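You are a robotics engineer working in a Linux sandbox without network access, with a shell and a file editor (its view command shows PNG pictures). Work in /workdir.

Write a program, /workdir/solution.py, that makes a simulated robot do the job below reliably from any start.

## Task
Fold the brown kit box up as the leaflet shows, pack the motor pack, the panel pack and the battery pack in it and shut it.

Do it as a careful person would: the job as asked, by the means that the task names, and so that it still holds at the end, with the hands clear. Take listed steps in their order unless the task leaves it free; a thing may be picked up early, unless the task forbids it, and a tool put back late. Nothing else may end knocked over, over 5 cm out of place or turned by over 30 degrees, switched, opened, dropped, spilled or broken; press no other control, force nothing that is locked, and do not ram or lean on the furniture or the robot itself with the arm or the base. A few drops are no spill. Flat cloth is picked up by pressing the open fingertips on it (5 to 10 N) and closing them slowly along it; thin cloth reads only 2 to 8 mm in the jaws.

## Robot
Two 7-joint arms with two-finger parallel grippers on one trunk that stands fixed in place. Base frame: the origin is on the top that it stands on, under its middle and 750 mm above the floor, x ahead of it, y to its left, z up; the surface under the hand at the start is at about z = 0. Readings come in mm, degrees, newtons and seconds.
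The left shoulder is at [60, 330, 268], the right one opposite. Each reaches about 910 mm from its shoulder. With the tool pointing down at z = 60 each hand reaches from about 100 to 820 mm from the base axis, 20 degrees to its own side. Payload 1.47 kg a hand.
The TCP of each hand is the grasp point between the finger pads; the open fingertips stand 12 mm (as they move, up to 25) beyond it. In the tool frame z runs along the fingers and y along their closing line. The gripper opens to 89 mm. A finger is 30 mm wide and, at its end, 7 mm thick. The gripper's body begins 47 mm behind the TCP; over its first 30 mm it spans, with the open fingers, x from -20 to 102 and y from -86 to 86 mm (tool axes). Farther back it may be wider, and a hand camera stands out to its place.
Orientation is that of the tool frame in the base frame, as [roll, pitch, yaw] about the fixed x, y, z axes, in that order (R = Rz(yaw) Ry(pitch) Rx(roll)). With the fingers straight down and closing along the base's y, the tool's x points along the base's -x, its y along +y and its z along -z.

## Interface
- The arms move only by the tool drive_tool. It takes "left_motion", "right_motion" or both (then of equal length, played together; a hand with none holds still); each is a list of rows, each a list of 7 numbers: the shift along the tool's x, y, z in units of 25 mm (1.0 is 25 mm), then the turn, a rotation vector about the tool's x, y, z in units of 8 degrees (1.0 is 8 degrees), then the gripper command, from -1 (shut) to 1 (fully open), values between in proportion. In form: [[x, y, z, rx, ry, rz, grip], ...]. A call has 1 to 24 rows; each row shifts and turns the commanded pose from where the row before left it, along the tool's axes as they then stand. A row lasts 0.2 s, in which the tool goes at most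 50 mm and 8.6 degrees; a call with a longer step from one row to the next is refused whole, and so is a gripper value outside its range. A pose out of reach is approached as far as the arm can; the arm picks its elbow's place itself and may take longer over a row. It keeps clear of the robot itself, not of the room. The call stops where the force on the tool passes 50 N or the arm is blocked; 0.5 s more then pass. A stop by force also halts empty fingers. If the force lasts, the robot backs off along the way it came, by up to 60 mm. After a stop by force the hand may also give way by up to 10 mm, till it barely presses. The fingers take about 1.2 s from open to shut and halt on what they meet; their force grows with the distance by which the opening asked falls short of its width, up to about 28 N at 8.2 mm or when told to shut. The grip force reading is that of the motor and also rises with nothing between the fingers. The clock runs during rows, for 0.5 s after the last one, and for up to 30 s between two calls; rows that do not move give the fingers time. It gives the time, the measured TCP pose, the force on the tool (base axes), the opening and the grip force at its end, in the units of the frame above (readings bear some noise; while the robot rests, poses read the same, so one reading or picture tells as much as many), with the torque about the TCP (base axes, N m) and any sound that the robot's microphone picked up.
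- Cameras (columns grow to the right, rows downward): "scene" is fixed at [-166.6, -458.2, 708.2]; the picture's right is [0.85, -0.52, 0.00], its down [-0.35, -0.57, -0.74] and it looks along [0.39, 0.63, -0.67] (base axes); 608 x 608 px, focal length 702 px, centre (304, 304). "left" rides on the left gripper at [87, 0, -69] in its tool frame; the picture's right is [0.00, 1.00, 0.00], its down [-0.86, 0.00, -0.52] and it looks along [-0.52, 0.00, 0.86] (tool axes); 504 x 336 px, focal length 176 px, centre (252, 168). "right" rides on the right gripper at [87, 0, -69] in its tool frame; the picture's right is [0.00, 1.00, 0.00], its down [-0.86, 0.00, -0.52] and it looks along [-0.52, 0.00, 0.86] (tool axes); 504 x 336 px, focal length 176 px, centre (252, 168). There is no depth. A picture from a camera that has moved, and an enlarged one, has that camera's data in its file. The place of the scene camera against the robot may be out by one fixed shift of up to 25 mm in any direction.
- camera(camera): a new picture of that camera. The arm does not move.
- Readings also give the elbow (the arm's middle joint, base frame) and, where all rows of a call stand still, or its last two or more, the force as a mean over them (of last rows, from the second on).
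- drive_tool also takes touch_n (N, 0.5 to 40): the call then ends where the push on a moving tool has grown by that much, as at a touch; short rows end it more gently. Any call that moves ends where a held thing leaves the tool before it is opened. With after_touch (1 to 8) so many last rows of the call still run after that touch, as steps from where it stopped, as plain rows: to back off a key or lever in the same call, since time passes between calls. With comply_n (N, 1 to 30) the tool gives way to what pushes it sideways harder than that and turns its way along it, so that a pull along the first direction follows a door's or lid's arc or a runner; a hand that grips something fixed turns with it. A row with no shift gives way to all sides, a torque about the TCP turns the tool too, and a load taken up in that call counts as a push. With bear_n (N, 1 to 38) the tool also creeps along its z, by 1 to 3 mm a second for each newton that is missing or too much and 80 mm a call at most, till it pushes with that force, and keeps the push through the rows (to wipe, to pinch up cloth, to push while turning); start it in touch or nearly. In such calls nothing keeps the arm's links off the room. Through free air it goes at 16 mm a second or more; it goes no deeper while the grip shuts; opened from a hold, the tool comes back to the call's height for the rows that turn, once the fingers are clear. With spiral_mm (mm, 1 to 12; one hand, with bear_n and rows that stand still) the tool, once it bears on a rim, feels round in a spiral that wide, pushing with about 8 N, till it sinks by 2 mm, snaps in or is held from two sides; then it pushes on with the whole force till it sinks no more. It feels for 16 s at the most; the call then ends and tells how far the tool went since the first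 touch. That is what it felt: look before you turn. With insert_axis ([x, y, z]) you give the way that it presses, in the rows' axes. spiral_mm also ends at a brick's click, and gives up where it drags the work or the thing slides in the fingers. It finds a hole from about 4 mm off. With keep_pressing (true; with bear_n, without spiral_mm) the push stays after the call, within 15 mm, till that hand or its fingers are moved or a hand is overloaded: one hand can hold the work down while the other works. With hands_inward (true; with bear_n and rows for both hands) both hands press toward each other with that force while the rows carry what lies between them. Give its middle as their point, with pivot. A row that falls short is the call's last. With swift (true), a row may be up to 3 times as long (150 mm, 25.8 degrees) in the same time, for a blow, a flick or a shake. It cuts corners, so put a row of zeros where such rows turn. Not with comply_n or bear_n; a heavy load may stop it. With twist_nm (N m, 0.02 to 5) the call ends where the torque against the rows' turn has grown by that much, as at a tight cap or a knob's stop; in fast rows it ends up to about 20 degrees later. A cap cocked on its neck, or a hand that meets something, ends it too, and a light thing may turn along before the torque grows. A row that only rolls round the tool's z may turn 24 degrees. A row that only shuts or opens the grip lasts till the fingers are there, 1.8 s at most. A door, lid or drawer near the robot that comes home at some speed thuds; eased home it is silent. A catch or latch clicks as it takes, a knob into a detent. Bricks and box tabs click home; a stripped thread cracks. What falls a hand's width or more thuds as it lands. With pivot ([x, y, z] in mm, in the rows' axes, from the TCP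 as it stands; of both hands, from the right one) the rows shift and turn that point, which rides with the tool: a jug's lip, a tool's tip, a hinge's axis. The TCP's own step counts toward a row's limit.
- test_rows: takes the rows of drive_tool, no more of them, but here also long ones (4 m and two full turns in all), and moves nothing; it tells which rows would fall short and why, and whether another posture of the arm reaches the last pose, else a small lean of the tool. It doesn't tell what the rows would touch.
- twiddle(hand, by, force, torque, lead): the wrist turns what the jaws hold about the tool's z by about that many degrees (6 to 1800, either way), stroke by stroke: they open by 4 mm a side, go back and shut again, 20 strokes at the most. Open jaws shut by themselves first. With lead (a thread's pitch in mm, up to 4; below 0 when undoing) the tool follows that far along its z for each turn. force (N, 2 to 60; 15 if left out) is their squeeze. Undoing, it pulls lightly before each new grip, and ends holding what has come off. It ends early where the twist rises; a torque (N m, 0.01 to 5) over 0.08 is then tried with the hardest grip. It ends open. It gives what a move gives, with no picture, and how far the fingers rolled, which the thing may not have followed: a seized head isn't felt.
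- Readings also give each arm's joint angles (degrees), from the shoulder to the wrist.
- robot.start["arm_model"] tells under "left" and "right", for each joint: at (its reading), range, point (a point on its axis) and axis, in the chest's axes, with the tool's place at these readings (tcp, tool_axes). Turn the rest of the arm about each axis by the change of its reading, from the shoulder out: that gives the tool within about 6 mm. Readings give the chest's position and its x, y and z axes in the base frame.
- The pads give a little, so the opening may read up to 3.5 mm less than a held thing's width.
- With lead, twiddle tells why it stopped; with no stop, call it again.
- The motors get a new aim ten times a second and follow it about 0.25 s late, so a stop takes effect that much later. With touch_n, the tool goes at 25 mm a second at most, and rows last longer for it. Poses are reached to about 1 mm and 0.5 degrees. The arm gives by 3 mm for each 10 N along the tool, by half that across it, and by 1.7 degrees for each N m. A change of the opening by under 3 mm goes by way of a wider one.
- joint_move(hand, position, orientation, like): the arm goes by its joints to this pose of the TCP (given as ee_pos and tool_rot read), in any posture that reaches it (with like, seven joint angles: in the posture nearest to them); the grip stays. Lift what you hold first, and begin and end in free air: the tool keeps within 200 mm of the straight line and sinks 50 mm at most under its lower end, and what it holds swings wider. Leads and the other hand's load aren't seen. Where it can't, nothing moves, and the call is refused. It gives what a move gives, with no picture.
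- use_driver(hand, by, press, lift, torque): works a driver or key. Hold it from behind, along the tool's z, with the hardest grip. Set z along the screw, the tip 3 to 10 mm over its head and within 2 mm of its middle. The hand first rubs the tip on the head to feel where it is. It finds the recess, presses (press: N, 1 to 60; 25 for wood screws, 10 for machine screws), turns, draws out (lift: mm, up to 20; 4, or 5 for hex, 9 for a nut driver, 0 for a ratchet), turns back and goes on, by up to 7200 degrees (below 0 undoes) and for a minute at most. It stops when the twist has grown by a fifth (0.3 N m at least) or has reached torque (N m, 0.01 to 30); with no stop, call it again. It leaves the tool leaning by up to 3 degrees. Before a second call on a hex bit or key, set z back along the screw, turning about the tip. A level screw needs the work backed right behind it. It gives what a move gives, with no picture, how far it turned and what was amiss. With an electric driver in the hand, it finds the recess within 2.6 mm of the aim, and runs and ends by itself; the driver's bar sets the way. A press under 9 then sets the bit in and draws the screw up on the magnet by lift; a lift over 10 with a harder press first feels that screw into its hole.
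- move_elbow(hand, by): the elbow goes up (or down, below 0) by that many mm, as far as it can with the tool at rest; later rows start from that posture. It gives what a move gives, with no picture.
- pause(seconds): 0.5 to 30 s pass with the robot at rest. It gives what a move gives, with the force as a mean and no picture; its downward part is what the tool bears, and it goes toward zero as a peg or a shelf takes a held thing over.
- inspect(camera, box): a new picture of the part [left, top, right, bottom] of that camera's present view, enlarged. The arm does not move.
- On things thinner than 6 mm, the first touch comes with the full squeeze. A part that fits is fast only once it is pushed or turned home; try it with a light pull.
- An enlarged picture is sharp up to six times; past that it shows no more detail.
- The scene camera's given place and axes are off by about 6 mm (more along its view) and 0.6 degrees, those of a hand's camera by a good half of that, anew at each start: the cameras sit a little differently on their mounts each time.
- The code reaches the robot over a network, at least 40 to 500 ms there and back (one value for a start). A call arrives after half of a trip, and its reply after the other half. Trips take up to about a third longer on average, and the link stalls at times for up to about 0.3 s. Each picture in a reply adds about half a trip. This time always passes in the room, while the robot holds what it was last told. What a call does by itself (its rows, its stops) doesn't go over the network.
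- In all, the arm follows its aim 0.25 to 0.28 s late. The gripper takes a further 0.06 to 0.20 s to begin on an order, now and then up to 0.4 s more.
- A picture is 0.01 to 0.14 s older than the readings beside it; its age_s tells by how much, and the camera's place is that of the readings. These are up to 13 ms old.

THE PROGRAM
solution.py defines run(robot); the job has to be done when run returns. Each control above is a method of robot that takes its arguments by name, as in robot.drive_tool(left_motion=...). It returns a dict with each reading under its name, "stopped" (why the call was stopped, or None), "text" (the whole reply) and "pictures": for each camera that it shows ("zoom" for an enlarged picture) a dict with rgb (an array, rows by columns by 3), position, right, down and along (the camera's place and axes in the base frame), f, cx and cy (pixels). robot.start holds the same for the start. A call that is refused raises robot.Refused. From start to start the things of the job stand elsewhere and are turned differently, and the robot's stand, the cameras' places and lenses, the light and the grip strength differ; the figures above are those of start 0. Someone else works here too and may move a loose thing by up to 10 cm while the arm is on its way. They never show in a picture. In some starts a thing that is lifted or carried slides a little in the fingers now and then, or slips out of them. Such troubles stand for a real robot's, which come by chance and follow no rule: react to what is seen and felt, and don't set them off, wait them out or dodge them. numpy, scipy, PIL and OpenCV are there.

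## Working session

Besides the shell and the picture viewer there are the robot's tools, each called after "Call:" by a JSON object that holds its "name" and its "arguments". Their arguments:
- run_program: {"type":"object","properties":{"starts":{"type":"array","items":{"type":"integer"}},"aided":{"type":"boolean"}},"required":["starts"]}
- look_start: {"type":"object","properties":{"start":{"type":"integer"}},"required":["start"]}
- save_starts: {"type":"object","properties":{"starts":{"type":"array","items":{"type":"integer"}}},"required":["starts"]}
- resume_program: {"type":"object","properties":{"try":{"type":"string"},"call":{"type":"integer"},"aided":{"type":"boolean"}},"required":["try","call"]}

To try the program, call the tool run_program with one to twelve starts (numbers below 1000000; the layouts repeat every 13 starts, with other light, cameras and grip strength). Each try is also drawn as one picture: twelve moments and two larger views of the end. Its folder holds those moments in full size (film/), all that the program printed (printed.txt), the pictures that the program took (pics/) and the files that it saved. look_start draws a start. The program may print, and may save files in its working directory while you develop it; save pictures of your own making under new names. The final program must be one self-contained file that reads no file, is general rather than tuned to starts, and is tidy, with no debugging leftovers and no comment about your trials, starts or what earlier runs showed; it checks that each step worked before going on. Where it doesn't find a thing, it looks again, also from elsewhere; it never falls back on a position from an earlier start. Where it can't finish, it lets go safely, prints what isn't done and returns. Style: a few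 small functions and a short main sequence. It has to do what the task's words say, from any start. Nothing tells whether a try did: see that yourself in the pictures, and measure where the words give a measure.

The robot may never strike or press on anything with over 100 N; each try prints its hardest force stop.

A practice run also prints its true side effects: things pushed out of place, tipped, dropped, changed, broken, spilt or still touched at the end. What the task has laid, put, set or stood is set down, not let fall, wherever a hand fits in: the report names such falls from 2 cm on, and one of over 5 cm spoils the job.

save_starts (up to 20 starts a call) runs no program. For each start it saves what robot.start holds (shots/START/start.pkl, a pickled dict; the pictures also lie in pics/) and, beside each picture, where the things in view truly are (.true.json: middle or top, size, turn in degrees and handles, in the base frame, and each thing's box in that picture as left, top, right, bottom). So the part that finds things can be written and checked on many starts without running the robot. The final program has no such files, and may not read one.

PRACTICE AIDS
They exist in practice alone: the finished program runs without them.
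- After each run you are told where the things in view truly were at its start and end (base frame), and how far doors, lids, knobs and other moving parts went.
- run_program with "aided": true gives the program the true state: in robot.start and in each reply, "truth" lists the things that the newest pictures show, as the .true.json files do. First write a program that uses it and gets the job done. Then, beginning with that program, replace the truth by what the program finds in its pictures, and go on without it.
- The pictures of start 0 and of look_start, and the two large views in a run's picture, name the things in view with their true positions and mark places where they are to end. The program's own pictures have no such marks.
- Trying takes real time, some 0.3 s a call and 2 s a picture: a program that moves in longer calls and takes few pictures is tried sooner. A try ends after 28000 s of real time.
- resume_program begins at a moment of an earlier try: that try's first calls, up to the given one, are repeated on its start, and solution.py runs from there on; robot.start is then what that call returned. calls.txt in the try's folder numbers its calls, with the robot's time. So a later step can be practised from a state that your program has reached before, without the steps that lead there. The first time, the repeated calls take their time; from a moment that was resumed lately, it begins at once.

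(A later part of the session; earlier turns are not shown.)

```bash
cd /workdir; cat dev/rig.py dev/base.py
```

```text
"""Folds the kit box, packs the three packs in it and shuts it.

The work is done in the box's frame: origin at the middle of its floor, y toward the lid, x away from
the robot ("far"). It is mirrored if need be, so that hand N is always the one at the lid's end and
hand F the one at the front wall's. The box is found by fitting a model of its hinged panels to the
hand cameras' pictures. Lengths are in mm, angles in degrees, forces in N.
"""
import re
from contextlib import suppress

import cv2
import numpy as np
from scipy.spatial.transform import Rotation

X, Y, Z = np.eye(3)
WIDE = 89.0                      # the jaws' full opening


# ---- Poses and arms ----

class Failed(Exception):
    """An action did not go as it should."""


def vec(*v):
    return np.array(v, float)


def unit(v):
    return np.asarray(v, float) / np.linalg.norm(v)


def turn(axis, degrees):
    return Rotation.from_rotvec(unit(axis) * np.radians(degrees)).as_matrix()


def sin(degrees):
    return np.sin(np.radians(degrees))


def cos(degrees):
    return np.cos(np.radians(degrees))


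def tool(camera_side, lean_x=0, lean_y=0, spin=0):
    """Tool axes: fingers down, the wrist leaning toward +x and +y by these angles."""
    z = -unit([np.tan(np.radians(lean_x)), np.tan(np.radians(lean_y)), 1])
    x = turn(Z, spin) @ camera_side
    x = unit(x - z * (x @ z))
    return np.stack([x, np.cross(z, x), z], 1)


def tip_length(opening):
    """How far the fingertips stand beyond the TCP; they swing on 55 mm links."""
    return np.sqrt(55 ** 2 - (opening / 2 - 9) ** 2) - 29.9


def at_tip(point, axes, opening, side=None, out=0.0):
    """The pose that puts the middle between the fingertips on a point; with side, the
    inner edge of the fingertip on that side (or the place `out` mm behind that edge)."""
    tcp = point - axes[:, 2] * tip_length(opening)
    if side is not None:
        tcp = tcp - axes[:, 1] * np.sign(axes[:, 1] @ side) * (opening / 2 + out)
    return tcp, axes, opening


def between(a, b, step=40.0, rows=1):
    """Evenly spaced poses from a (left out) to b, each within a row's limits."""
    swing = Rotation.from_matrix(a[1].T @ b[1]).as_rotvec()
    n = int(max(rows, np.ceil(np.linalg.norm(b[0] - a[0]) / step), np.ceil(np.degrees(np.linalg.norm(swing)) / 8.4)))
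    return [(a[0] + (b[0] - a[0]) * t, a[1] @ Rotation.from_rotvec(swing * t).as_matrix(), b[2])
            for t in np.arange(1, n + 1) / n]


def shifted(pose, by, opening=None):
    return pose[0] + by, pose[1], pose[2] if opening is None else opening


class Frame:
    """A frame on the table; y may be mirrored."""

    def __init__(self, x=0.0, y=0.0, yaw=0.0, mirror=1):
        self.origin, self.yaw, self.mirror = vec(x, y, 0), yaw, mirror
        self.flip = np.diag([1.0, mirror, 1.0])
        self.axes = turn(Z, yaw) @ self.flip

    def out(self, pose):
        return self.origin + self.axes @ pose[0], self.axes @ pose[1] @ self.flip, pose[2]

    def into(self, pose):
        return self.axes.T @ (pose[0] - self.origin), self.axes.T @ pose[1] @ self.flip, pose[2]


class Rig:
    """The two arms. Poses are (TCP, tool axes, opening) in self.frame."""

    def __init__(self, robot):
        self.robot, self.reply, self.frame = robot, robot.start, Frame()
        self.side, self.carrying, self.clicks = {'N': 'left', 'F': 'right'}, False, 0
        self.aim = {side: self.read(side) for side in ('left', 'right')}
        self.cameras, self.clutter, self.angle = {}, np.zeros((0, 3)), dict.fromkeys(PANELS, 0.0)

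    def read(self, side):
        axes = Rotation.from_euler('xyz', self.reply[side + '_tool_rot'], degrees=True).as_matrix()
        return vec(*self.reply[side + '_ee_pos']), axes, self.reply[side + '_opening']

    def pose(self, hand):
        return self.frame.into(self.read(self.side[hand]))

    def goal(self, hand):
        return self.frame.into(self.aim[self.side[hand]])

    def force(self, hand):
        return self.frame.axes.T @ vec(*self.reply[self.side[hand] + '_contact_force'])

    def joints(self, hand):
        return vec(*self.reply[self.side[hand] + '_joint angles'])

    def rows(self, side, path):
        """The rows of drive_tool for a path in the base frame."""
        rows, (p, r, _) = [], self.aim[side]
        for q, s, opening in path:
            swing = np.degrees(Rotation.from_matrix(r.T @ s).as_rotvec())
            grip = np.clip(2 * opening / WIDE - 1, -1, 1)
            rows.append([float(v) for v in (*(r.T @ (q - p) / 25), *(swing / 8), grip)])
            p, r = q, s
        return rows

    def move(self, step=40.0, options=None, **routes):
        """Takes each named hand through its poses; two hands keep in step. False if stopped."""
        here = {hand: self.goal(hand) for hand in routes}
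        paths = {self.side[hand]: [] for hand in routes}
        for i in range(max(map(len, routes.values()))):
            there = {hand: route[min(i, len(route) - 1)] for hand, route in routes.items()}
            n = max(len(between(here[hand], there[hand], step)) for hand in routes)
            for hand in routes:
                paths[self.side[hand]] += map(self.frame.out, between(here[hand], there[hand], step, n))
            here = there
        while any(paths.values()):
            motions = {side + '_motion': self.rows(side, path[:24]) for side, path in paths.items()}
            wanted = {side: paths.get(side, [aim] * max(map(len, paths.values()))) for side, aim in self.aim.items()}
            self.reply = self.robot.drive_tool(**motions, **(options or {}))
            stopped = self.reply['stopped']
            self.clicks += sum(heard.count('click') for heard in re.findall(r'heard: (.*)', self.reply['text']))
            short = [float(mm) for mm in re.findall(r'short by ([\d.]+) mm', self.reply['text'])]
            for side, path in paths.items():
                self.aim[side] = path[:24][-1]
                if stopped or options or np.linalg.norm(self.reply[side + '_contact_force']) < 2:
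                    self.aim[side] = self.read(side)[:2] + self.aim[side][2:]
            if stopped:
                self.aim = {side: self.read(side)[:2] + aim[2:] for side, aim in self.aim.items()}
            if max(short, default=0) > 6:
                raise Failed('a pose was out of reach')
            if stopped and 'left the tool' in stopped and not self.carrying:
                row = int(re.search(r'row (\d+)', stopped).group(1))
                paths = {side: between(self.aim[side], path[row - 1], rows=3) + path[row:] for side, path in wanted.items()}
            elif stopped and (not options or 'as was asked' not in stopped):
                raise Failed(stopped)
            elif stopped:
                return False
            else:
                paths = {side: path[24:] for side, path in paths.items()}
        return True

    def press(self, hand, by):
        """Shifts the aim of a hand that is in touch with something."""
        pose = shifted(self.goal(hand), by)
        self.move(**{hand: [pose]})
        self.aim[self.side[hand]] = self.frame.out(pose)

    def swing(self, hand, pose, like=None):
        """Goes by the joints, in the posture nearest to `like`."""
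        side = self.side[hand]
        p, r, _ = self.frame.out(pose)
        self.reply = self.robot.joint_move(
            hand=side, position=p.tolist(), orientation=Rotation.from_matrix(r).as_euler('xyz', degrees=True).tolist(),
            **({'like': list(like)} if like is not None else {}))
        self.aim[side] = self.read(side)[:2] + self.aim[side][2:]
        if self.reply['stopped']:
            raise Failed(self.reply['stopped'])


# ---- Basic moves ----

PARK, PARK_JOINTS = (290, 330, 330), (60, -50, -40, 130, -30, 90, 45)
LOOK_JOINTS = (62, -5, 12, 125, -5, 45, -10)


def up(pose, height):
    return shifted(pose, Z * height)


def jaws(pose, opening):
    return pose[0], pose[1], opening


def about(pose, point, axis, degrees):
    swing = turn(axis, degrees)
    return point + swing @ (pose[0] - point), swing @ pose[1], pose[2]


def poke(point, normal, axes):
    """The pose in which the shut fingers touch a panel at a point; normal points at them."""
    half = axes[:, :2] @ (vec(15, 7) * np.clip(5 * normal @ axes[:, :2], -1, 1))
    return at_tip(point + half, axes, 0)


def bench(rig, point, axes, opening=0):
    """A pose given in the (mirrored) base frame, in the box's frame."""
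    return rig.frame.into(Frame(mirror=rig.frame.mirror).out(at_tip(vec(*point), axes, opening)))


def on_bench(rig, points):
    """Points given in the box's frame, in the (mirrored) base frame."""
    return (points @ rig.frame.axes.T + rig.frame.origin) @ rig.frame.flip


def spot(rig, x, y, yaw):
    """The frame that the box has at a place given in the (mirrored) base frame."""
    return Frame(x, y * rig.frame.mirror, yaw * rig.frame.mirror, rig.frame.mirror)


def wrap(degrees):
    return (degrees + 180) % 360 - 180


def azimuth(v):
    return np.degrees(np.arctan2(v[1], v[0]))


def arm_base(rig, hand):
    return rig.frame.axes.T @ (vec(60, 330 if rig.side[hand] == 'left' else -330, 0) - rig.frame.origin)


def route(rig, hand, pose):
    """Poses that swing round the arm's base to a pose, and never turn the camera past that base."""
    base, ahead = arm_base(rig, hand), azimuth(rig.frame.axes.T @ X)

    def polar(p, r, _):
        bearing = wrap(azimuth(p - base) - ahead) + ahead
        camera = wrap(azimuth(r[:, 0] - r[:, 2] * r[2, 0] / r[2, 2]) - bearing) + bearing
        return vec(bearing, np.hypot(*(p - base)[:2]), p[2], camera, *np.degrees(np.arctan(r[:2, 2] / r[2, 2])))
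    a, b = polar(*rig.goal(hand)), polar(*pose)
    n = int(max(abs(b - a)[[0, 3]]) // 25) + 1
    return [(base + vec(r * cos(bearing), r * sin(bearing), z), tool(X, lean_x, lean_y, camera), pose[2])
            for bearing, r, z, camera, lean_x, lean_y in np.linspace(a, b, n + 1)[1:]]


def travel(rig, hand, pose):
    rig.move(**{hand: route(rig, hand, pose)})


def fly(rig, pose):
    """Takes F to a pose; on the way it keeps off the trunk, and close to its own base when it passes that."""
    here = jaws(rig.goal('F'), pose[2])
    x, y, z = on_bench(rig, np.array([here[0], pose[0]])).T
    if y.min() < -340 < y.max():
        rig.move(F=[up(here, max(0, 160 - z[0]))])
        travel(rig, 'F', jaws(bench(rig, (280, -330, 150), tool(X)), pose[2]))
        travel(rig, 'F', up(pose, max(0, 140 - z[1])))
    elif y.min() < -90 < y.max() and x.min() < 120:
        travel(rig, 'F', jaws(bench(rig, (150, -90, z.max() - 20), tool(X, spin=45)), pose[2]))
    travel(rig, 'F', pose)


def approach(rig, hand, pose, clear=60, then=()):
    """Sets the jaws, goes over the pose and comes straight down on it."""
    here = jaws(rig.goal(hand), pose[2])
    rig.move(**{hand: [here, *route(rig, hand, up(pose, max(clear, here[0][2] - pose[0][2]))), pose, *then]})


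def hover(rig, hand, pose, height):
    """Stops over a pose, to see that the box has stayed where it was."""
    approach(rig, hand, up(pose, height), 0)
    look(rig)


def lean_on(rig, hand, way, force, stiffness):
    """Pushes that way till the push is that hard."""
    for _ in range(7):
        push = -rig.force(hand) @ way
        if push > force - 1.5:
            st(rig, 'lean', hand, 1)
            return
        step = max(1, (force - push) / stiffness)
        rig.press(hand, way * step)
        stiffness = np.clip((-rig.force(hand) @ way - push) / step, 2.2, 6)
    if -rig.force(hand) @ way < force / 2:
        raise Failed('the card gives way')


def hold(rig, hand, point, axes, force=23, against=0 * Z):
    """Presses the card down with the shut fingertips, braced against a coming push."""
    pose = at_tip(vec(*point), axes, 0)
    hover(rig, hand, pose, 62)
    rig.move(**{hand: [up(pose, 13)]})
    if rig.move(options={'touch_n': 3}, **{hand: [up(pose, -6)]}):
        raise Failed('there is nothing to hold down')
    for _ in range(7):
        wrong = rig.force(hand) - force * (Z + 0.3 * against)
        if abs(wrong).max() < 2.5:
            break
        rig.press(hand, wrong / vec(2.8, 2.8, 4.5))
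    st(rig, 'hold', hand, 1)


def let_go(rig, hand, height=90):
    """Takes the load off without dragging the card, and rises."""
    here = jaws(rig.pose(hand), rig.goal(hand)[2])
    rig.move(**{hand: [here, up(here, 3), up(here, 25), up(here, height)]})


def pinch(rig, hand, point, axes, opening=50, clear=70, layers=1):
    """Grips a standing panel from above."""
    pose = at_tip(vec(*point), axes, 0)
    hover(rig, hand, jaws(pose, opening), clear)
    rig.move(**{hand: [jaws(pose, opening), pose, pose, pose]})
    st(rig, 'pinched', hand, 1)
    check_card(rig, hand, layers)


def check_card(rig, hand, layers=1):
    if not 3 * layers - 2 < rig.pose(hand)[2] < 3 * layers + 5:
        raise Failed('the jaws missed the card')


def unpinch(rig, hand, opening=40, height=80):
    pose = jaws(rig.goal(hand), opening)
    rig.move(**{hand: [pose, pose, up(pose, height)]})


def go_home(rig):
    """N out of the way; F over the box, where its camera sees all of it."""
    homes = {'N': (bench(rig, PARK, tool(X), WIDE), PARK_JOINTS),
             'F': (bench(rig, (np.clip(rig.frame.origin[0], 130, 190), 70, 220), tool(Y, 0, -18), WIDE), LOOK_JOINTS)}
    if (rig.frame.axes @ (rig.goal('F')[0] - rig.goal('N')[0]))[0] > 30:
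        rig.move(F=[up(rig.goal('F'), max(0, 160 - rig.goal('F')[0][2]))])
        make_room(rig)
    for hand, (home, joints) in homes.items():
        here = rig.goal(hand)
        if np.linalg.norm(here[0] - home[0]) > 20 or abs(here[1] - home[1]).max() > 0.2:
            here = up(here, max(0, home[0][2] - 100 - here[0][2]))
            rig.move(**{hand: [here]})
            if hand == 'F':
                fly(rig, home)
            else:
                travel(rig, hand, home)
        st(rig, 'home', hand, 1)
        if abs(rig.joints(hand) - joints).max() > 30:
            rig.swing(hand, home, joints)
            st(rig, 'reset', hand, 1)


def make_room(rig):
    fly(rig, bench(rig, (275, -230, 230), tool(X), WIDE))


def back_off(rig):
    """Eases off whatever the hands hold or press, and lifts them clear."""
    rig.carrying = False
    for hand in 'NF':
        here = rig.pose(hand)
        if here[0][2] < 200:
            loose = jaws(here, min(WIDE, here[2] + 12))
            for pose in (loose, shifted(loose, -20 * here[1][:, 2]), shifted(loose, -80 * here[1][:, 2])):
                with suppress(Failed):
                    rig.move(step=10, **{hand: [pose, pose]})


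class Panel:
    """A panel that lies flat; the pad of the outer finger lifts it by its free edge."""

    def __init__(self, rig, hand, name, hinge, out, length, camera, lean=(0, 0)):
        self.rig, self.hand, self.hinge, self.out, self.length = rig, hand, hinge, out, length
        self.axes = lambda outward: tool(camera, *(outward * out[:2] + lean))
        self.angle, self.high, self.off = rig.angle[name], 15 * abs(self.axes(5)[2, 0]), 0

    def go(self, *poses, **more):
        self.rig.move(**{self.hand: list(poses)}, **more)

    def point(self, angle, r):
        return self.hinge + self.out * (r * cos(angle) + 1.5 * sin(angle)) + Z * (r * sin(angle) - 1.5 * cos(angle))

    def edge(self, angle, inward=0, down=0, opening=45):
        return at_tip(self.point(angle, self.length) - self.out * inward - Z * down, self.axes(5), opening, self.out)

    def face(self, angle, opening=24):
        return at_tip(self.point(angle, self.length - 11), self.axes(15), opening, self.out)

    def catch(self):
        """Presses the pad against the edge, just over the table. Gives how far it aims past the edge; 0 if there is none."""
        rig, hand, edge, corner = self.rig, self.hand, self.edge, self.high
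        approach(rig, hand, edge(0, -8, -corner - 8), 50, [edge(0, -8, -corner - 3), edge(0, -8, 2 - corner)])
        st(rig, 'table', hand, 1)
        self.high = max(rig.pose(hand)[0][2] - edge(0)[0][2], corner - 0.4)
        for down in (0, 1):
            self.go(edge(0, -8, down - self.high), edge(0, 7, down - self.high), step=4)
            st(rig, 'swept', hand)
            if rig.force(hand) @ self.out > 2.5 + down:
                lean_on(rig, hand, -self.out, 14.5, 2.2)
                self.settle(0, 1.5)
                log('  high %.1f off %.1f more %.1f' % (self.high, self.off, (edge(0)[0] - rig.goal(hand)[0]) @ self.out))
                return (edge(0)[0] - rig.goal(hand)[0]) @ self.out
            log('no edge')
            self.go(edge(0, 5, -self.high - 5), edge(0, -8, -self.high - 5))
        return 0

    def settle(self, angle, give):
        """Corrects the crease's place by where the pad has met the edge."""
        self.off = (self.edge(angle)[0] - self.rig.pose(self.hand)[0]) @ self.out - give
        self.hinge = self.hinge - self.out * self.off

    def crack(self, past):
        """Lifts the edge by friction till the crease gives and the panel stays off the table."""
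        edge, high = self.edge, self.high
        for angles in (range(6, 31, 6), (36, 42)):
            self.go(*[edge(a, past, -high) for a in angles])
            st(self.rig, 'first', self.hand)
            if self.rig.force(self.hand) @ self.out < 4:
                raise Failed('the edge slipped off the pad')
            if (edge(angles[-1])[0] - self.rig.pose(self.hand)[0]) @ self.out > 1:
                break
        self.settle(angles[-1], 3)
        log('  off %.1f' % self.off)
        self.go(edge(angles[-1], -2), edge(15, -4, -high), edge(10, -5, -high), edge(10, -5, min(7, self.length * sin(10)) - high))
        st(self.rig, 'released', self.hand)

    def curl(self, top):
        """Gets the pad under the edge and pushes it up."""
        if self.angle > 18:
            approach(self.rig, self.hand, self.edge(12, -3, 3 - self.high, 80))
        elif past := self.catch():
            self.crack(past)
        self.go(*[self.edge(a, 2.5, np.interp(a, [12, 30, 50, 80], [7 - self.high, 7, 7, 11]), 45 if a < 55 else 34) for a in range(12, top, 6)])

    def fold(self, top=162, force=0):
        """Folds it well past upright, since it springs back about half the way."""
        self.curl(80)
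        self.go(*[self.face(a) for a in [*range(90, top, 8), top, top]])
        st(self.rig, 'folded', self.hand, 1)
        if force:
            lean_on(self.rig, self.hand, -Z, force, 2.6)
        self.go(*[self.face(a) for a in range(top - 12, 70, -12)], self.face(70, 40), up(self.face(70, 40), 1.4 * self.length))
        st(self.rig, 'left', self.hand)


def fold_ear(rig, hand, side, end, axes):
    """Sweeps an ear round till it lies along its side wall; axes gives the tool's axes at an angle."""
    def at(angle):
        along, normal = vec(-side * sin(angle), end * cos(angle), 0), vec(side * cos(angle), end * sin(angle), 0)
        return poke(vec(side * 98, end * 68.2, 14) + along * np.interp(angle, [20, 60], [30, 38]) + normal * 1.5, normal, axes(angle))
    start = [poke(vec(side * x, end * y, z), side * X, axes(0)) for x, y, z in ((134, 72, 45), (117, 78, 14), (107, 100, 14))]
    approach(rig, hand, start[0], 55)
    rig.move(step=10, **{hand: [*start, at(0)]})
    st(rig, 'beside', hand, 1)
    rig.move(**{hand: [at(a) for a in [*range(10, 61, 10), *range(72, 150, 12), 152, 152]]})
    st(rig, 'ear in', hand, 1)
    rig.move(**{hand: [*[at(a) for a in range(135, 55, -15)], up(at(60), 55)]})
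    st(rig, 'ear out', hand)
```

```bash
cd /workdir; cat dev/lid.py dev/look.py; cat dev/b.sh dev/bx.sh dev/x2.py dev/x5.py dev/sum.sh dev/v.sh dev/c.sh; cat dev/dbg*.py
```

```text
# ---- Creasing and shutting the lid ----

def lid_flap(rig):
    """F holds the lid down, so that N can bend the flap."""
    hold(rig, 'F', (40, 132, 3), tool(X, 0, -8), against=-Y)
    return Panel(rig, 'N', 'flap', vec(58, 252.6, 1.5), Y, 39.9, X, (12, 0))


def back_wall(rig):
    """N turns the lid's edge up far enough to grip it, and lifts the lid till the back wall
    stands against the ears, while F holds the floor down. It springs half way back."""
    def grip(angle, opening=0):
        bent = 56 + 0.7 * angle
        point = BACK + X * 58 + 180.9 * slope(angle) + 20 * slope(bent) + Z * min(angle, 6)
        return at_tip(point, turn(X, bent - 90) @ tool(X, 12), opening, Y)
    if rig.angle['back wall'] > 25:
        return
    lid_flap(rig).curl(50)
    st(rig, 'curled', 'N', 1)
    rig.move(N=[grip(0, 30), grip(0, 14), *[grip(0)] * 3])
    st(rig, 'gripped', 'N', 1)
    check_card(rig, 'N')
    rig.angle['flap'] = 56
    let_go(rig, 'F', 110)
    hold(rig, 'F', (-40, -25, 3), tool(X, 0, -5), 15)
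    rig.move(step=20, N=[grip(a) for a in [*range(5, 96, 5), *[96] * 8]])
    st(rig, 'lifted', 'NF', 1)
    rig.move(N=[grip(a) for a in range(92, 35, -8)])
    unpinch(rig, 'N', 50, 60)
    st(rig, 'let go', 'N')
    let_go(rig, 'F')


def near_wing(rig):
    """N holds the lid down and F folds the near wing up."""
    make_room(rig)
    hold(rig, 'N', (60, 186, 3), tool(X, 8), against=X)
    travel(rig, 'F', at_tip(vec(-50, 0, 160), tool(Y, 0, -15), 45))
    rig.move(F=[at_tip(vec(*point), tool(Y, 0, -15), 45) for point in ((-90, 110, 120), (-115, 150, 60))])
    Panel(rig, 'F', 'near wing', vec(-92, 188, 1.5), -X, 40, Y, (0, -15)).fold(178, 10)
    rig.move(F=[shifted(rig.goal('F'), vec(0, -60, 50))])
    let_go(rig, 'N')


def far_wing(rig):
    """F holds the lid down and N folds the far wing up."""
    hold(rig, 'F', (-55, 186, 3), tool(-X, -5), against=-X)
    Panel(rig, 'N', 'far wing', vec(92, 190, 1.5), X, 40, -Y).fold(178, 10)
    let_go(rig, 'F')


def fold_flap(rig):
    lid_flap(rig).fold(108)
    let_go(rig, 'F')


def slope(angle):
    return vec(0, cos(angle), sin(angle))


def lid_point(angle, r, off=1.5):
    """A point on the lid's outer face; the back wall takes the first 90 degrees."""
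    return BACK + 48.2 * slope(min(angle, 90)) + r * slope(angle) + off * slope(angle - 90) + X * 50


def behind_lid(angle):
    """N's shut fingers behind the lid's free edge."""
    down = np.interp(angle, [30, 45, 90], [9, 12, 34])
    return at_tip(lid_point(angle, 132.7) - Z * down, tool(X, np.interp(angle, [50, 80], [12, 4])), 0, -Y, 7)


def on_lid(angle, r=50):
    """N's shut fingers on the lid, at r from its crease."""
    lean = min(22, angle - 90, max(0, 178 - angle))
    deep = np.interp(angle, [150, 165], [0, 1.5])
    return at_tip(lid_point(angle, r, 1.5 - deep), tool(X, 6, lean), 0, -Y, 7)


def on_flap(angle, flap, r):
    """F's shut fingers on the flap, at r from its crease."""
    point = lid_point(angle, 132.7, 0) + r * slope(angle + flap) + 1.5 * slope(angle + flap - 90)
    return at_tip(point - 5 * X, tool(-X, 0, -23), 0, Y, 7)


def swing_lid(rig):
    """N swings the lid over till its wings are in the box. F, leaning clear of the flap, stops the box sliding."""
    brace = poke(vec(48, -73, 26), -Y, tool(-X, 20, -45))
    hover(rig, 'F', shifted(brace, -10 * Y), 70)
    rig.move(F=[shifted(brace, -10 * Y), brace])
    st(rig, 'braced', 'F', 1)
    if rig.angle['lid'] < 30:
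        first = int(np.clip(rig.angle['back wall'] - 6, 15, 30))
        approach(rig, 'N', shifted(behind_lid(first), Y * 20), 70)
        st(rig, 'behind', 'N', 1)
        rig.move(step=15, N=[behind_lid(a) for a in [*range(first, 90, 6), 90]])
        st(rig, 'upright')
        rig.move(step=15, N=[on_lid(a, np.interp(a, [90, 114], [98, 50])) for a in range(96, 145, 4)])
    else:                        # a creased lid gives way before the back wall does, unless it is pushed low down
        approach(rig, 'N', at_tip(vec(50, 200, 57), tool(X, 12), 0), 150)
        st(rig, 'behind', 'N', 1)
        rig.move(step=8, N=[on_lid(140, 15)])
        st(rig, 'wall up')
        rig.move(step=6, N=[on_lid(144)])
    rig.angle.update({'back wall': 51, 'lid': 42})
    st(rig, 'over', 'NF', 1)
    rig.move(F=[shifted(brace, -18 * Y), shifted(on_flap(154, 30, 23), vec(0, -45, 8))])
    st(rig, 'F gone', 'NF', 1)


def tuck_flap(rig):
    """F turns the flap in behind the front wall while N lowers the lid. F slides toward the
    crease as it pushes: that lifts the lid against N, whose friction keeps the box in place."""
    rig.move(step=10, N=[on_lid(149), on_lid(154)])
    rig.move(F=[up(on_flap(154, 25, 33), 6)])
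    st(rig, '154', 'NF', 1)
    for angle, flap, r in ((154, 55, 32), (154, 80, 28), (155, 106, 23), (160, 108, 23), (164, 105, 23), (167, 99, 23)):
        rig.move(step=6, N=[on_lid(angle)], F=[on_flap(angle, flap, r)])
        st(rig, f'{angle} {flap}')
    rig.move(step=15, F=[shifted(rig.goal('F'), vec(0, y, z)) for y, z in ((-12, 4), (-45, 35))])
    st(rig, 'F off')


def shut_lid(rig):
    """Swings the lid over, tucks its flap in and presses it home."""
    swing_lid(rig)
    tuck_flap(rig)
    rig.move(step=3, N=[on_lid(172), on_lid(178)])
    st(rig, '177', 'N')
    let_go(rig, 'N')


# ---- Looking ----

def snap(rig, hand):
    side = rig.side[hand]
    picture = rig.robot.camera(camera=side)['pictures'][side]
    if side not in rig.cameras:
        rig.cameras[side] = Camera(picture)
    return View(rig.cameras[side], picture)


def recognise(rig, views, frames, expected):
    """Finds the box, starting from these places, and measures the expected creases. False if it is not there."""
    for view in views:
        view.ignore(rig.clutter)
    frame, angle = fit_box(views, *search_box(views, frames, rig.angle, expected))
    shown = np.concatenate([view.label[view.covered(faces(frame, angle))] for view in views])
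    if (shown > 0).sum() < 3000 + 8 * (shown < 0).sum():
        return False
    rig.frame = frame
    rig.angle.update({name: angle[name] for name in expected})
    return True


def look(rig, expected=None):
    """Checks in the middle of a step that the box is still where it was."""
    frame, angle = rig.frame, dict(rig.angle)
    found = recognise(rig, [snap(rig, hand) for hand in 'NF'], [frame], expected or {})
    if not found or np.linalg.norm(rig.frame.origin - frame.origin) > 15 or abs(rig.frame.yaw - frame.yaw) > 6:
        rig.frame, rig.angle = frame, angle
        raise Failed('the box is not where it was')


def look_round(rig, expected=None):
    """Takes the hands home and finds the box, if need be from further places."""
    if not attempt(rig, go_home):
        go_home(rig)
    old = rig.frame
    frames = [Frame(*(old.origin + way * 70)[:2], old.yaw, old.mirror) for way in (0 * X, X, -X, Y, -Y)]
    views, expected = [snap(rig, hand) for hand in 'NF'], expected or {}
    angle = {**rig.angle, **expected}
    if angle['back wall'] + angle['floor'] > 18:
        expected = {name: angle[name] for name in ('floor', 'back wall', 'lid', 'flap', *expected)}
        travel(rig, 'F', bench(rig, (235, 20, 220), tool(X), WIDE))
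        views.append(snap(rig, 'F'))
        go_home(rig)
    if recognise(rig, views, frames, expected):
        return
    for point, spin in (((200, 0, 280), 70), ((250, -150, 280), 30)):
        travel(rig, 'F', bench(rig, point, tool(X, spin=spin), WIDE))
        views.append(snap(rig, 'F'))
        if recognise(rig, views, frames, angle):
            return go_home(rig)
    raise Failed('the box is not to be seen')


def find_blank(rig):
    """Finds the flat blank; the hand at its lid's end is N from here on."""
    rig.move(**{hand: [up(rig.goal(hand), max(1, 350 - rig.goal(hand)[0][2]))] for hand in 'NF'})
    views, frames = [], [Frame(150, y, yaw) for y in (0, -200, 200) for yaw in range(0, 360, 60)]
    for spin in (0, 30, -30):
        for hand, mirror in (('N', 1), ('F', -1)):
            rig.swing(hand, Frame(mirror=mirror).out(at_tip(vec(*PARK), tool(X, spin=spin), WIDE)), PARK_JOINTS)
        views += [snap(rig, hand) for hand in 'NF']
        if recognise(rig, views, frames, {}):
            mirror = 1 if cos(rig.frame.yaw) > 0 else -1
            rig.frame = Frame(*rig.frame.origin[:2], wrap(rig.frame.yaw + 90 - 90 * mirror), mirror)
            rig.side = dict(zip('NF', ('left', 'right')[::mirror]))
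            return look_round(rig)
    raise Failed('the blank is not to be seen')


def survey(rig):
    """Shows each hand camera the blank from three sides: that tells how it sits, and what else is brown."""
    views = [snap(rig, hand) for hand in 'NF']
    for hand, point, spins in (('F', (190, 30, 170), (90, 10, -70)), ('N', (250, 210, 190), (70, -10, -90))):
        for spin in spins:
            travel(rig, hand, bench(rig, point, tool(X, spin=spin), WIDE))
            views.append(snap(rig, hand))
        make_room(rig)
    look(rig)
    rig.frame, _ = fit_box(views, rig.frame, rig.angle, rig.cameras.values())
    corners = faces(rig.frame, rig.angle)
    rig.clutter = GRID[np.any([view.where((view.label > 0) & ~grown(view.covered(corners), 8)) for view in views], 0)]


def find_packs(rig, names=PACKS):
    """Those of these packs that F's camera sees now, in the box's frame; each may lie flat, on its side or on end."""
    view, packs = snap(rig, 'F'), {}
    floor = view.covered(faces(rig.frame, rig.angle)[:1])
    for name in names:
        size, coloured, _ = PACKS[name]
        found = [(score - doubt, pack) for patch, on_table in patches(view, coloured)
                 for doubt, order in ((0, [0, 1, 2]), (0.08, [0, 2, 1]), (0.12, [1, 2, 0]))
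                 for score, pack in [fit_pack(view, patch, 3 if floor[patch].mean() > 0.5 else 0 if on_table else 8, vec(*size)[order])]]
        score, pack = max(found, key=lambda entry: entry[0], default=(0, None))
        if score > 0.55:
            packs[name] = Pack(rig.frame.axes.T @ (pack.bottom - rig.frame.origin), azimuth(rig.frame.axes.T @ pack.axes[:, 0]), pack.size)
            packs[name].score = score
    return packs


def search_pack(rig, name):
    pack = find_packs(rig, [name]).get(name)
    for point, spin in (((250, -170, 220), 20), ((210, -520, 220), -50), ((280, -330, 260), 0), ((170, 40, 260), 60)):
        if pack is None:
            fly(rig, bench(rig, point, tool(X, spin=spin), WIDE))
            pack = find_packs(rig, [name]).get(name)
    if pack is None:
        raise Failed(f'the {name} is not to be seen')
    return pack


def free_place(rig):
    """A spot in front of F's base with bare table round it."""
    fly(rig, bench(rig, (290, -300, 260), tool(X), WIDE))
    view = snap(rig, 'F')
    taken = GRID[~view.where(view.label < 0)] * (1, rig.frame.mirror, 0)
    points = [vec(60, -330, 0) + turn(Z, bearing) @ X * r for bearing in range(-35, 50, 3) for r in (196, 215, 235, 250)]
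    point = max(points, key=lambda point: np.linalg.norm(taken - point, axis=1).min())
    if np.linalg.norm(taken - point, axis=1).min() < 42:
        raise Failed('there is no room to set a pack aside')
    return bench(rig, point, tool(X))[0] * (1, 1, 0)
#!/bin/bash
cd /workdir; dev/mk.sh dev/rig.py dev/dbg.py dev/see.py dev/base.py dev/look.py dev/tray.py dev/lid.py dev/packs.py dev/main.py dev/dbg2.py; python3 -c "import os;os.chdir('/tmp');exec(open('/workdir/solution.py').read())"
#!/bin/bash
cd /workdir; dev/mk.sh dev/rig.py dev/dbg.py dev/see.py dev/base.py dev/look.py dev/tray.py dev/lid.py dev/packs.py dev/main.py dev/dbg2.py dev/x2.py ${1:-dev/x3.py}

def setup(robot):
    rig=Rig(robot); truth(rig)
    for c in('left','right'): rig.robot.camera(camera=c)
    t=_seen['brown kit box']; m=1 if cos(t['yaw'])>0 else -1
    rig.frame=Frame(t['centre'][0],t['centre'][1],wrap(t['yaw']-(180 if m<0 else 0)),m)
    rig.side={'N':'left','F':'right'} if m>0 else {'N':'right','F':'left'}
    rig.angle.update(true_angles(rig,_seen)); st(rig,'state',j=1)
    return rig
def pic(rig,tag,*cams):
    from PIL import Image
    for c in cams:
        if c=='zoom':
            p=rig.robot.start['pictures']['scene'] if 'scene' in rig.robot.start['pictures'] else None
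            if not hasattr(rig,'sc'): rig.sc=rig.robot.camera(camera='scene')['pictures']['scene']
            p=rig.sc; d=rig.frame.origin+Z*80-p['position']; u=p['cx']+p['f']*(d@p['right'])/(d@p['along']); v=p['cy']+p['f']*(d@p['down'])/(d@p['along']); k=p['f']*190/(d@p['along'])
            r=rig.robot.inspect(camera='scene',box=[int(np.clip(x,0,608)) for x in(u-k,v-k,u+k,v+k)])['pictures']['zoom']
        else: r=rig.robot.camera(camera=rig.side[c])['pictures'][rig.side[c]]
        Image.fromarray(r['rgb']).save(f'p_{tag}_{c}.png')
    for n in('lid','flap','back wall'): log('     ',n,_seen[n].get('now'),rig.frame.axes.T@(vec(*_seen[n]['centre'])-rig.frame.origin))
def look(rig,expected=None): pass
def run(robot):
    import itertools
    rig=setup(robot); side,end=-1,1
    def path(axes):
        def at(angle):
            along, normal = vec(-side * sin(angle), end * cos(angle), 0), vec(side * cos(angle), end * sin(angle), 0)
            return poke(vec(side * 98, end * 68.2, 14) + along * np.interp(angle, [20, 60], [30, 38]) + normal * 1.5, normal, axes(angle))
        start = [poke(vec(side * x, end * y, z), side * X, axes(0)) for x, y, z in ((123, 75, 45), (115, 78, 14), (107, 100, 14))]
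        return [up(start[0],55),*start,*[at(a) for a in (0,15,30,45,60,75,90,110,130,152)],up(at(60),55)]
    for s0,lx,ly in itertools.product((20,40,55,70,90),(-12,0),(-6,-14,-22,-30)):
        out=[]
        for s1,ly1 in ((s0,ly),(90,-14),(60,0)):
            P=path(lambda a: tool(X,np.interp(a,[20,80],[lx,6]),np.interp(a,[30,110],[ly,ly1]),np.interp(a,[60,150],[s0,s1])))
            r=robot.test_rows(right_motion=rig.rows('right',[rig.frame.out(p) for p in P]))
            t=r['text']
            if (s0,lx,ly,s1)==(40,-12,-22,40): log(t[:900])
            out.append(' '.join(f"{a}{'B' if 'body' in b else 'O' if 'other' in b else 'S' if 'itself' in b else 'L'}{float(c):.0f}" for a,b,c in re.findall(r'row (\d+): ([^;]*); short by ([\d.]+)',t)) or 'ok')
        log(s0,lx,ly,' | '.join(out))
#!/bin/bash
cd /workdir; for d in $(ls -d runs/$1*| sort -V); do echo "## $d $(grep '====' $d/log.txt | tail -1)"; grep -B1 -A1 -E 'FAILED|TROUBLE|AGAIN' $d/log.txt | grep -v '^--' | grep -v '^   !' | sed 's/ e\[[^]]*\]//g; s/  */ /g' | cut -c1-${2:-240} | head -${3:-8}; grep -q Traceback $d/printed.txt && tail -4 $d/printed.txt; grep -A1 'shut_lid done' $d/log.txt | tail -1; done; date
#!/bin/bash
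# v.sh run from nlines
cd /workdir; echo "## $1"; sed -n "/${2:-VARIANT}/,\$p" runs/$1/log.txt | sed 's/j\[[^]]*\]//g; s/ [0-9]*s / /; s/\.[0-9]*//g; s/  */ /g; s/\[ /[/g; s/ \]/]/g; s/ o0//g; s/ e\[0 0 0\]//g' | grep -v "^behind\|^bring" | head -${3:-22} | cut -c1-170
#!/bin/bash
sed 's/j\[[^]]*\]//g; s/ [0-9]*s / /; s/  */ /g; s/\[ /[/g; s/ \]/]/g; s/ o0//g; s/\. / /g; s/\.\]/]/g' | cut -c1-${1:-150}
import json
np.set_printoptions(precision=1, suppress=True, linewidth=220)
_log=open('log.txt','w'); _looks=open('looks.jsonl','w')
def log(*a):
    _log.write(' '.join(str(x) for x in a)+'\n'); _log.flush()
_seen={}; _last=['']
def truth(rig):
    T={t['name'].replace('brown kit box ',''):t for t in rig.robot.truth}; _seen.update(T); return T
def true_angles(rig,T):
    m=1 if cos(_seen['brown kit box']['yaw'])>0 else -1; A={}
    for n,t in T.items():
        if 'now' in t:
            w=n.replace('lid wing','wing').replace('lid flap','flap').split()
            if w[0] in('left','right'): w[0]='far' if (w[0]=='right')==(m>0) else 'near'
            A[' '.join(w)]=t['now']
    return A
def angles(rig):
    T=truth(rig); m=rig.frame.mirror
    if 'brown kit box' not in _seen: return ''
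    A=true_angles(rig,_seen); old=getattr(rig,'_A',{}); rig._A={**old}
    s=''
    for n,a in sorted(A.items()):
        if abs(a-old.get(n,0))>2.5:
            s+=f" {''.join(x[0] for x in n.split()) if ' ' in n else n}{'g' if 'wing' in n else ''}={a:.0f}"; rig._A[n]=a
    if 'brown kit box' in T:
        t=T['brown kit box']; c=rig.frame.axes.T@(vec(*t['centre'])-rig.frame.origin); dy=wrap(t['yaw']-rig.frame.yaw-(180 if m<0 else 0))
        s+=f" box{np.round(c).astype(int)} {dy*m:.0f}"+(f" t{t['tilt']}" if t['tilt'] else '')
    return s
def st(rig,tag,hands='NF',j=False):
    if tag=='home' and j==1 and rig.pose(hands)[0][2]>200: return
    s=''
    if tag=='state': rig._A={}
    for h in hands:
        p=rig.pose(h); s+=f" {h}{p[0]} e{p[0]-rig.goal(h)[0]} F{np.round(rig.force(h)).astype(int)} o{p[2]:.0f}"
        if j: s+=f" j{np.round(rig.joints(h)).astype(int)}"
    log(tag,f"{rig.reply['time']:.0f}s",s,angles(rig))
def record(rig,tag,pics,**more):
    import inspect
    truth(rig)
    _looks.write(json.dumps(dict(tag=tag,by=[f.function for f in inspect.stack()[3:8]],time=rig.reply['time'],mirror=rig.frame.mirror,truth=_seen,
        pics={k:[float(v) for v in p['position']] for k,p in pics.items()},**more))+'\n'); _looks.flush()
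class Count:
    def __init__(s,r,n=0): s.r=r; s.n=n; s.start=r.start; s.Refused=r.Refused; s.truth=r.start.get('truth',[])
    def __getattr__(s,k):
        f=getattr(s.r,k)
        def g(**a):
            s.n+=1
            r=f(**a); s.truth=r.get('truth',[]); _seen.update({t['name'].replace('brown kit box ',''):t for t in s.truth})
            for l in r.get('text','').split('\n') if k not in('camera','inspect','test_rows') else []:
                if l and not l.startswith(('stops so','time','left_','right_','chest','left joints','right joints','head pan')) and 'changed by as much' not in l: log('   !',s.n,l.replace('; the commanded pose is now the measured one','')[:200])
            return r
        return g
_init=Rig.__init__
Rig.__init__=lambda s,r:_init(s,Count(r))


_snap,_recognise,_find_packs=snap,recognise,find_packs
def snap(rig,hand):
    v=_snap(rig,hand); record(rig,'snap',{rig.side[hand]:v.picture},angle={k:float(a) for k,a in rig.angle.items()},frame=[*map(float,rig.frame.origin[:2]),float(rig.frame.yaw)]); return v
def short(n): return (''.join(x[0] for x in n.split()) if ' ' in n else n)+('g' if 'wing' in n else '')
def recognise(rig,views,frames,expected):
    import inspect
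    old=rig.frame; ok=_recognise(rig,views,frames,expected); f=rig.frame; s=''; A={}; by=inspect.stack()[1].function
    if 'brown kit box' in _seen:
        t=_seen['brown kit box']; e=f.axes.T@(f.origin-t['centre']); dy=wrap(f.yaw-t['yaw']+(180 if f.mirror<0 else 0))
        s=f"err{e[:2]} {dy:.1f}"+(' BIGERR' if (np.hypot(*e[:2])>3.5 or abs(dy)>1.5) and by!='find_blank' else ''); A=true_angles(rig,_seen)
    log('  see',by,ok,s,'moved',(old.axes.T@(f.origin-old.origin))[:2],' '.join(f"{short(n)}={rig.angle[n]:.0f}/{A.get(n,0):.0f}" for n in expected))
    return ok
def find_packs(rig,names=PACKS):
    P=_find_packs(rig,names); s=''
    for name,p in P.items():
        s+=f" | {name[:3]} {np.round(p.bottom).astype(int)} y{p.yaw:.0f} h{p.size[2]:.0f} s{p.score:.2f}"
        if name in _seen:
            t=_seen[name]; c=rig.frame.axes.T@(vec(*t['centre'])-rig.frame.origin)
            s+=f" err{np.round(p.bottom+Z*p.size[2]/2-c).astype(int)} {(azimuth(rig.frame.axes@p.axes[:,0])-t['yaw']+90)%180-90:.0f}"+(f" tilt{t['tilt']}" if t['tilt'] else '')
    log('  packs',s); return P

_find_blank=find_blank
def find_blank(rig):
    _find_blank(rig); c=_seen['brown kit box']['centre']
    k=int(np.argmin([np.hypot(c[0]-x,c[1]-y)+abs(wrap(w-_seen['brown kit box']['yaw'])) for x,y,w in((163,152,0),(180,150,-16),(164,-141,-12),(174,145,-12),(152,-148,-22),(175,171,-4),(120,182,175),(70,-152,-177),(151,-144,-176),(195,-161,161),(73,-180,-172),(158,107,7),(99,-163,20))]))
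    rig.k=k
    print(k)
```

```bash
cd /workdir; cat dev/old/v080/main.py | sed -n 15,45p
```

```text
# each step, where the box lies for it, the angles at which it leaves the creases and the least that will do
STEPS = (
    (survey, FLAT, {}, {}),
    (far_side, FLAT, {'far side': 74, 'far front ear': 76, 'far back ear': -10}, {'far side': 55, 'far front ear': 55}),
    (near_side, TRAY, {'near side': 70, 'near front ear': 76, 'near back ear': -12}, {'near side': 55, 'near front ear': 55}),
    (front_wall, TRAY, {'front wall': 38, 'wall top': 8, 'inner wall': 22}, {'front wall': 20}),
    (roll_wall, TRAY, ROLLED, {'front wall': 78, 'inner wall': 70}),
    (back_ears, EARS, {'near back ear': 92, 'far back ear': 92}, {'near back ear': 75, 'far back ear': 75}),
    (clear_the_way, EARS, {}, {}),
    (near_wing, LID, {'near wing': 94}, {'near wing': 85}),
    (far_wing, LID, {'far wing': 94}, {'far wing': 85}),
    (fold_flap, LID, {'flap': 56}, {'flap': 40}),
    (back_wall, LID, {'back wall': 33, 'lid': 3, 'flap': 52}, {'back wall': 18}),
    (pack_box, PACKING, {}, {}),
    (shut_lid, PACKING, SHUT, {'back wall': 78, 'lid': 80}),
)


def achieve(rig, step, place, expected, least):
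    """Does a step, and again if it goes wrong or the panels do not stand at their least angles."""
    for _ in range(4):
        bring(rig, place)
        went_well = attempt(rig, step)
        look_round(rig, expected)
        if went_well and all(rig.angle[panel] >= angle for panel, angle in least.items()):
            log('====', step.__name__, 'done, calls', rig.robot.n); st(rig, 'state', '')
            return
        log('AGAIN', step.__name__); st(rig, 'state', '')
    raise Failed(f'{step.__name__} did not work')
```

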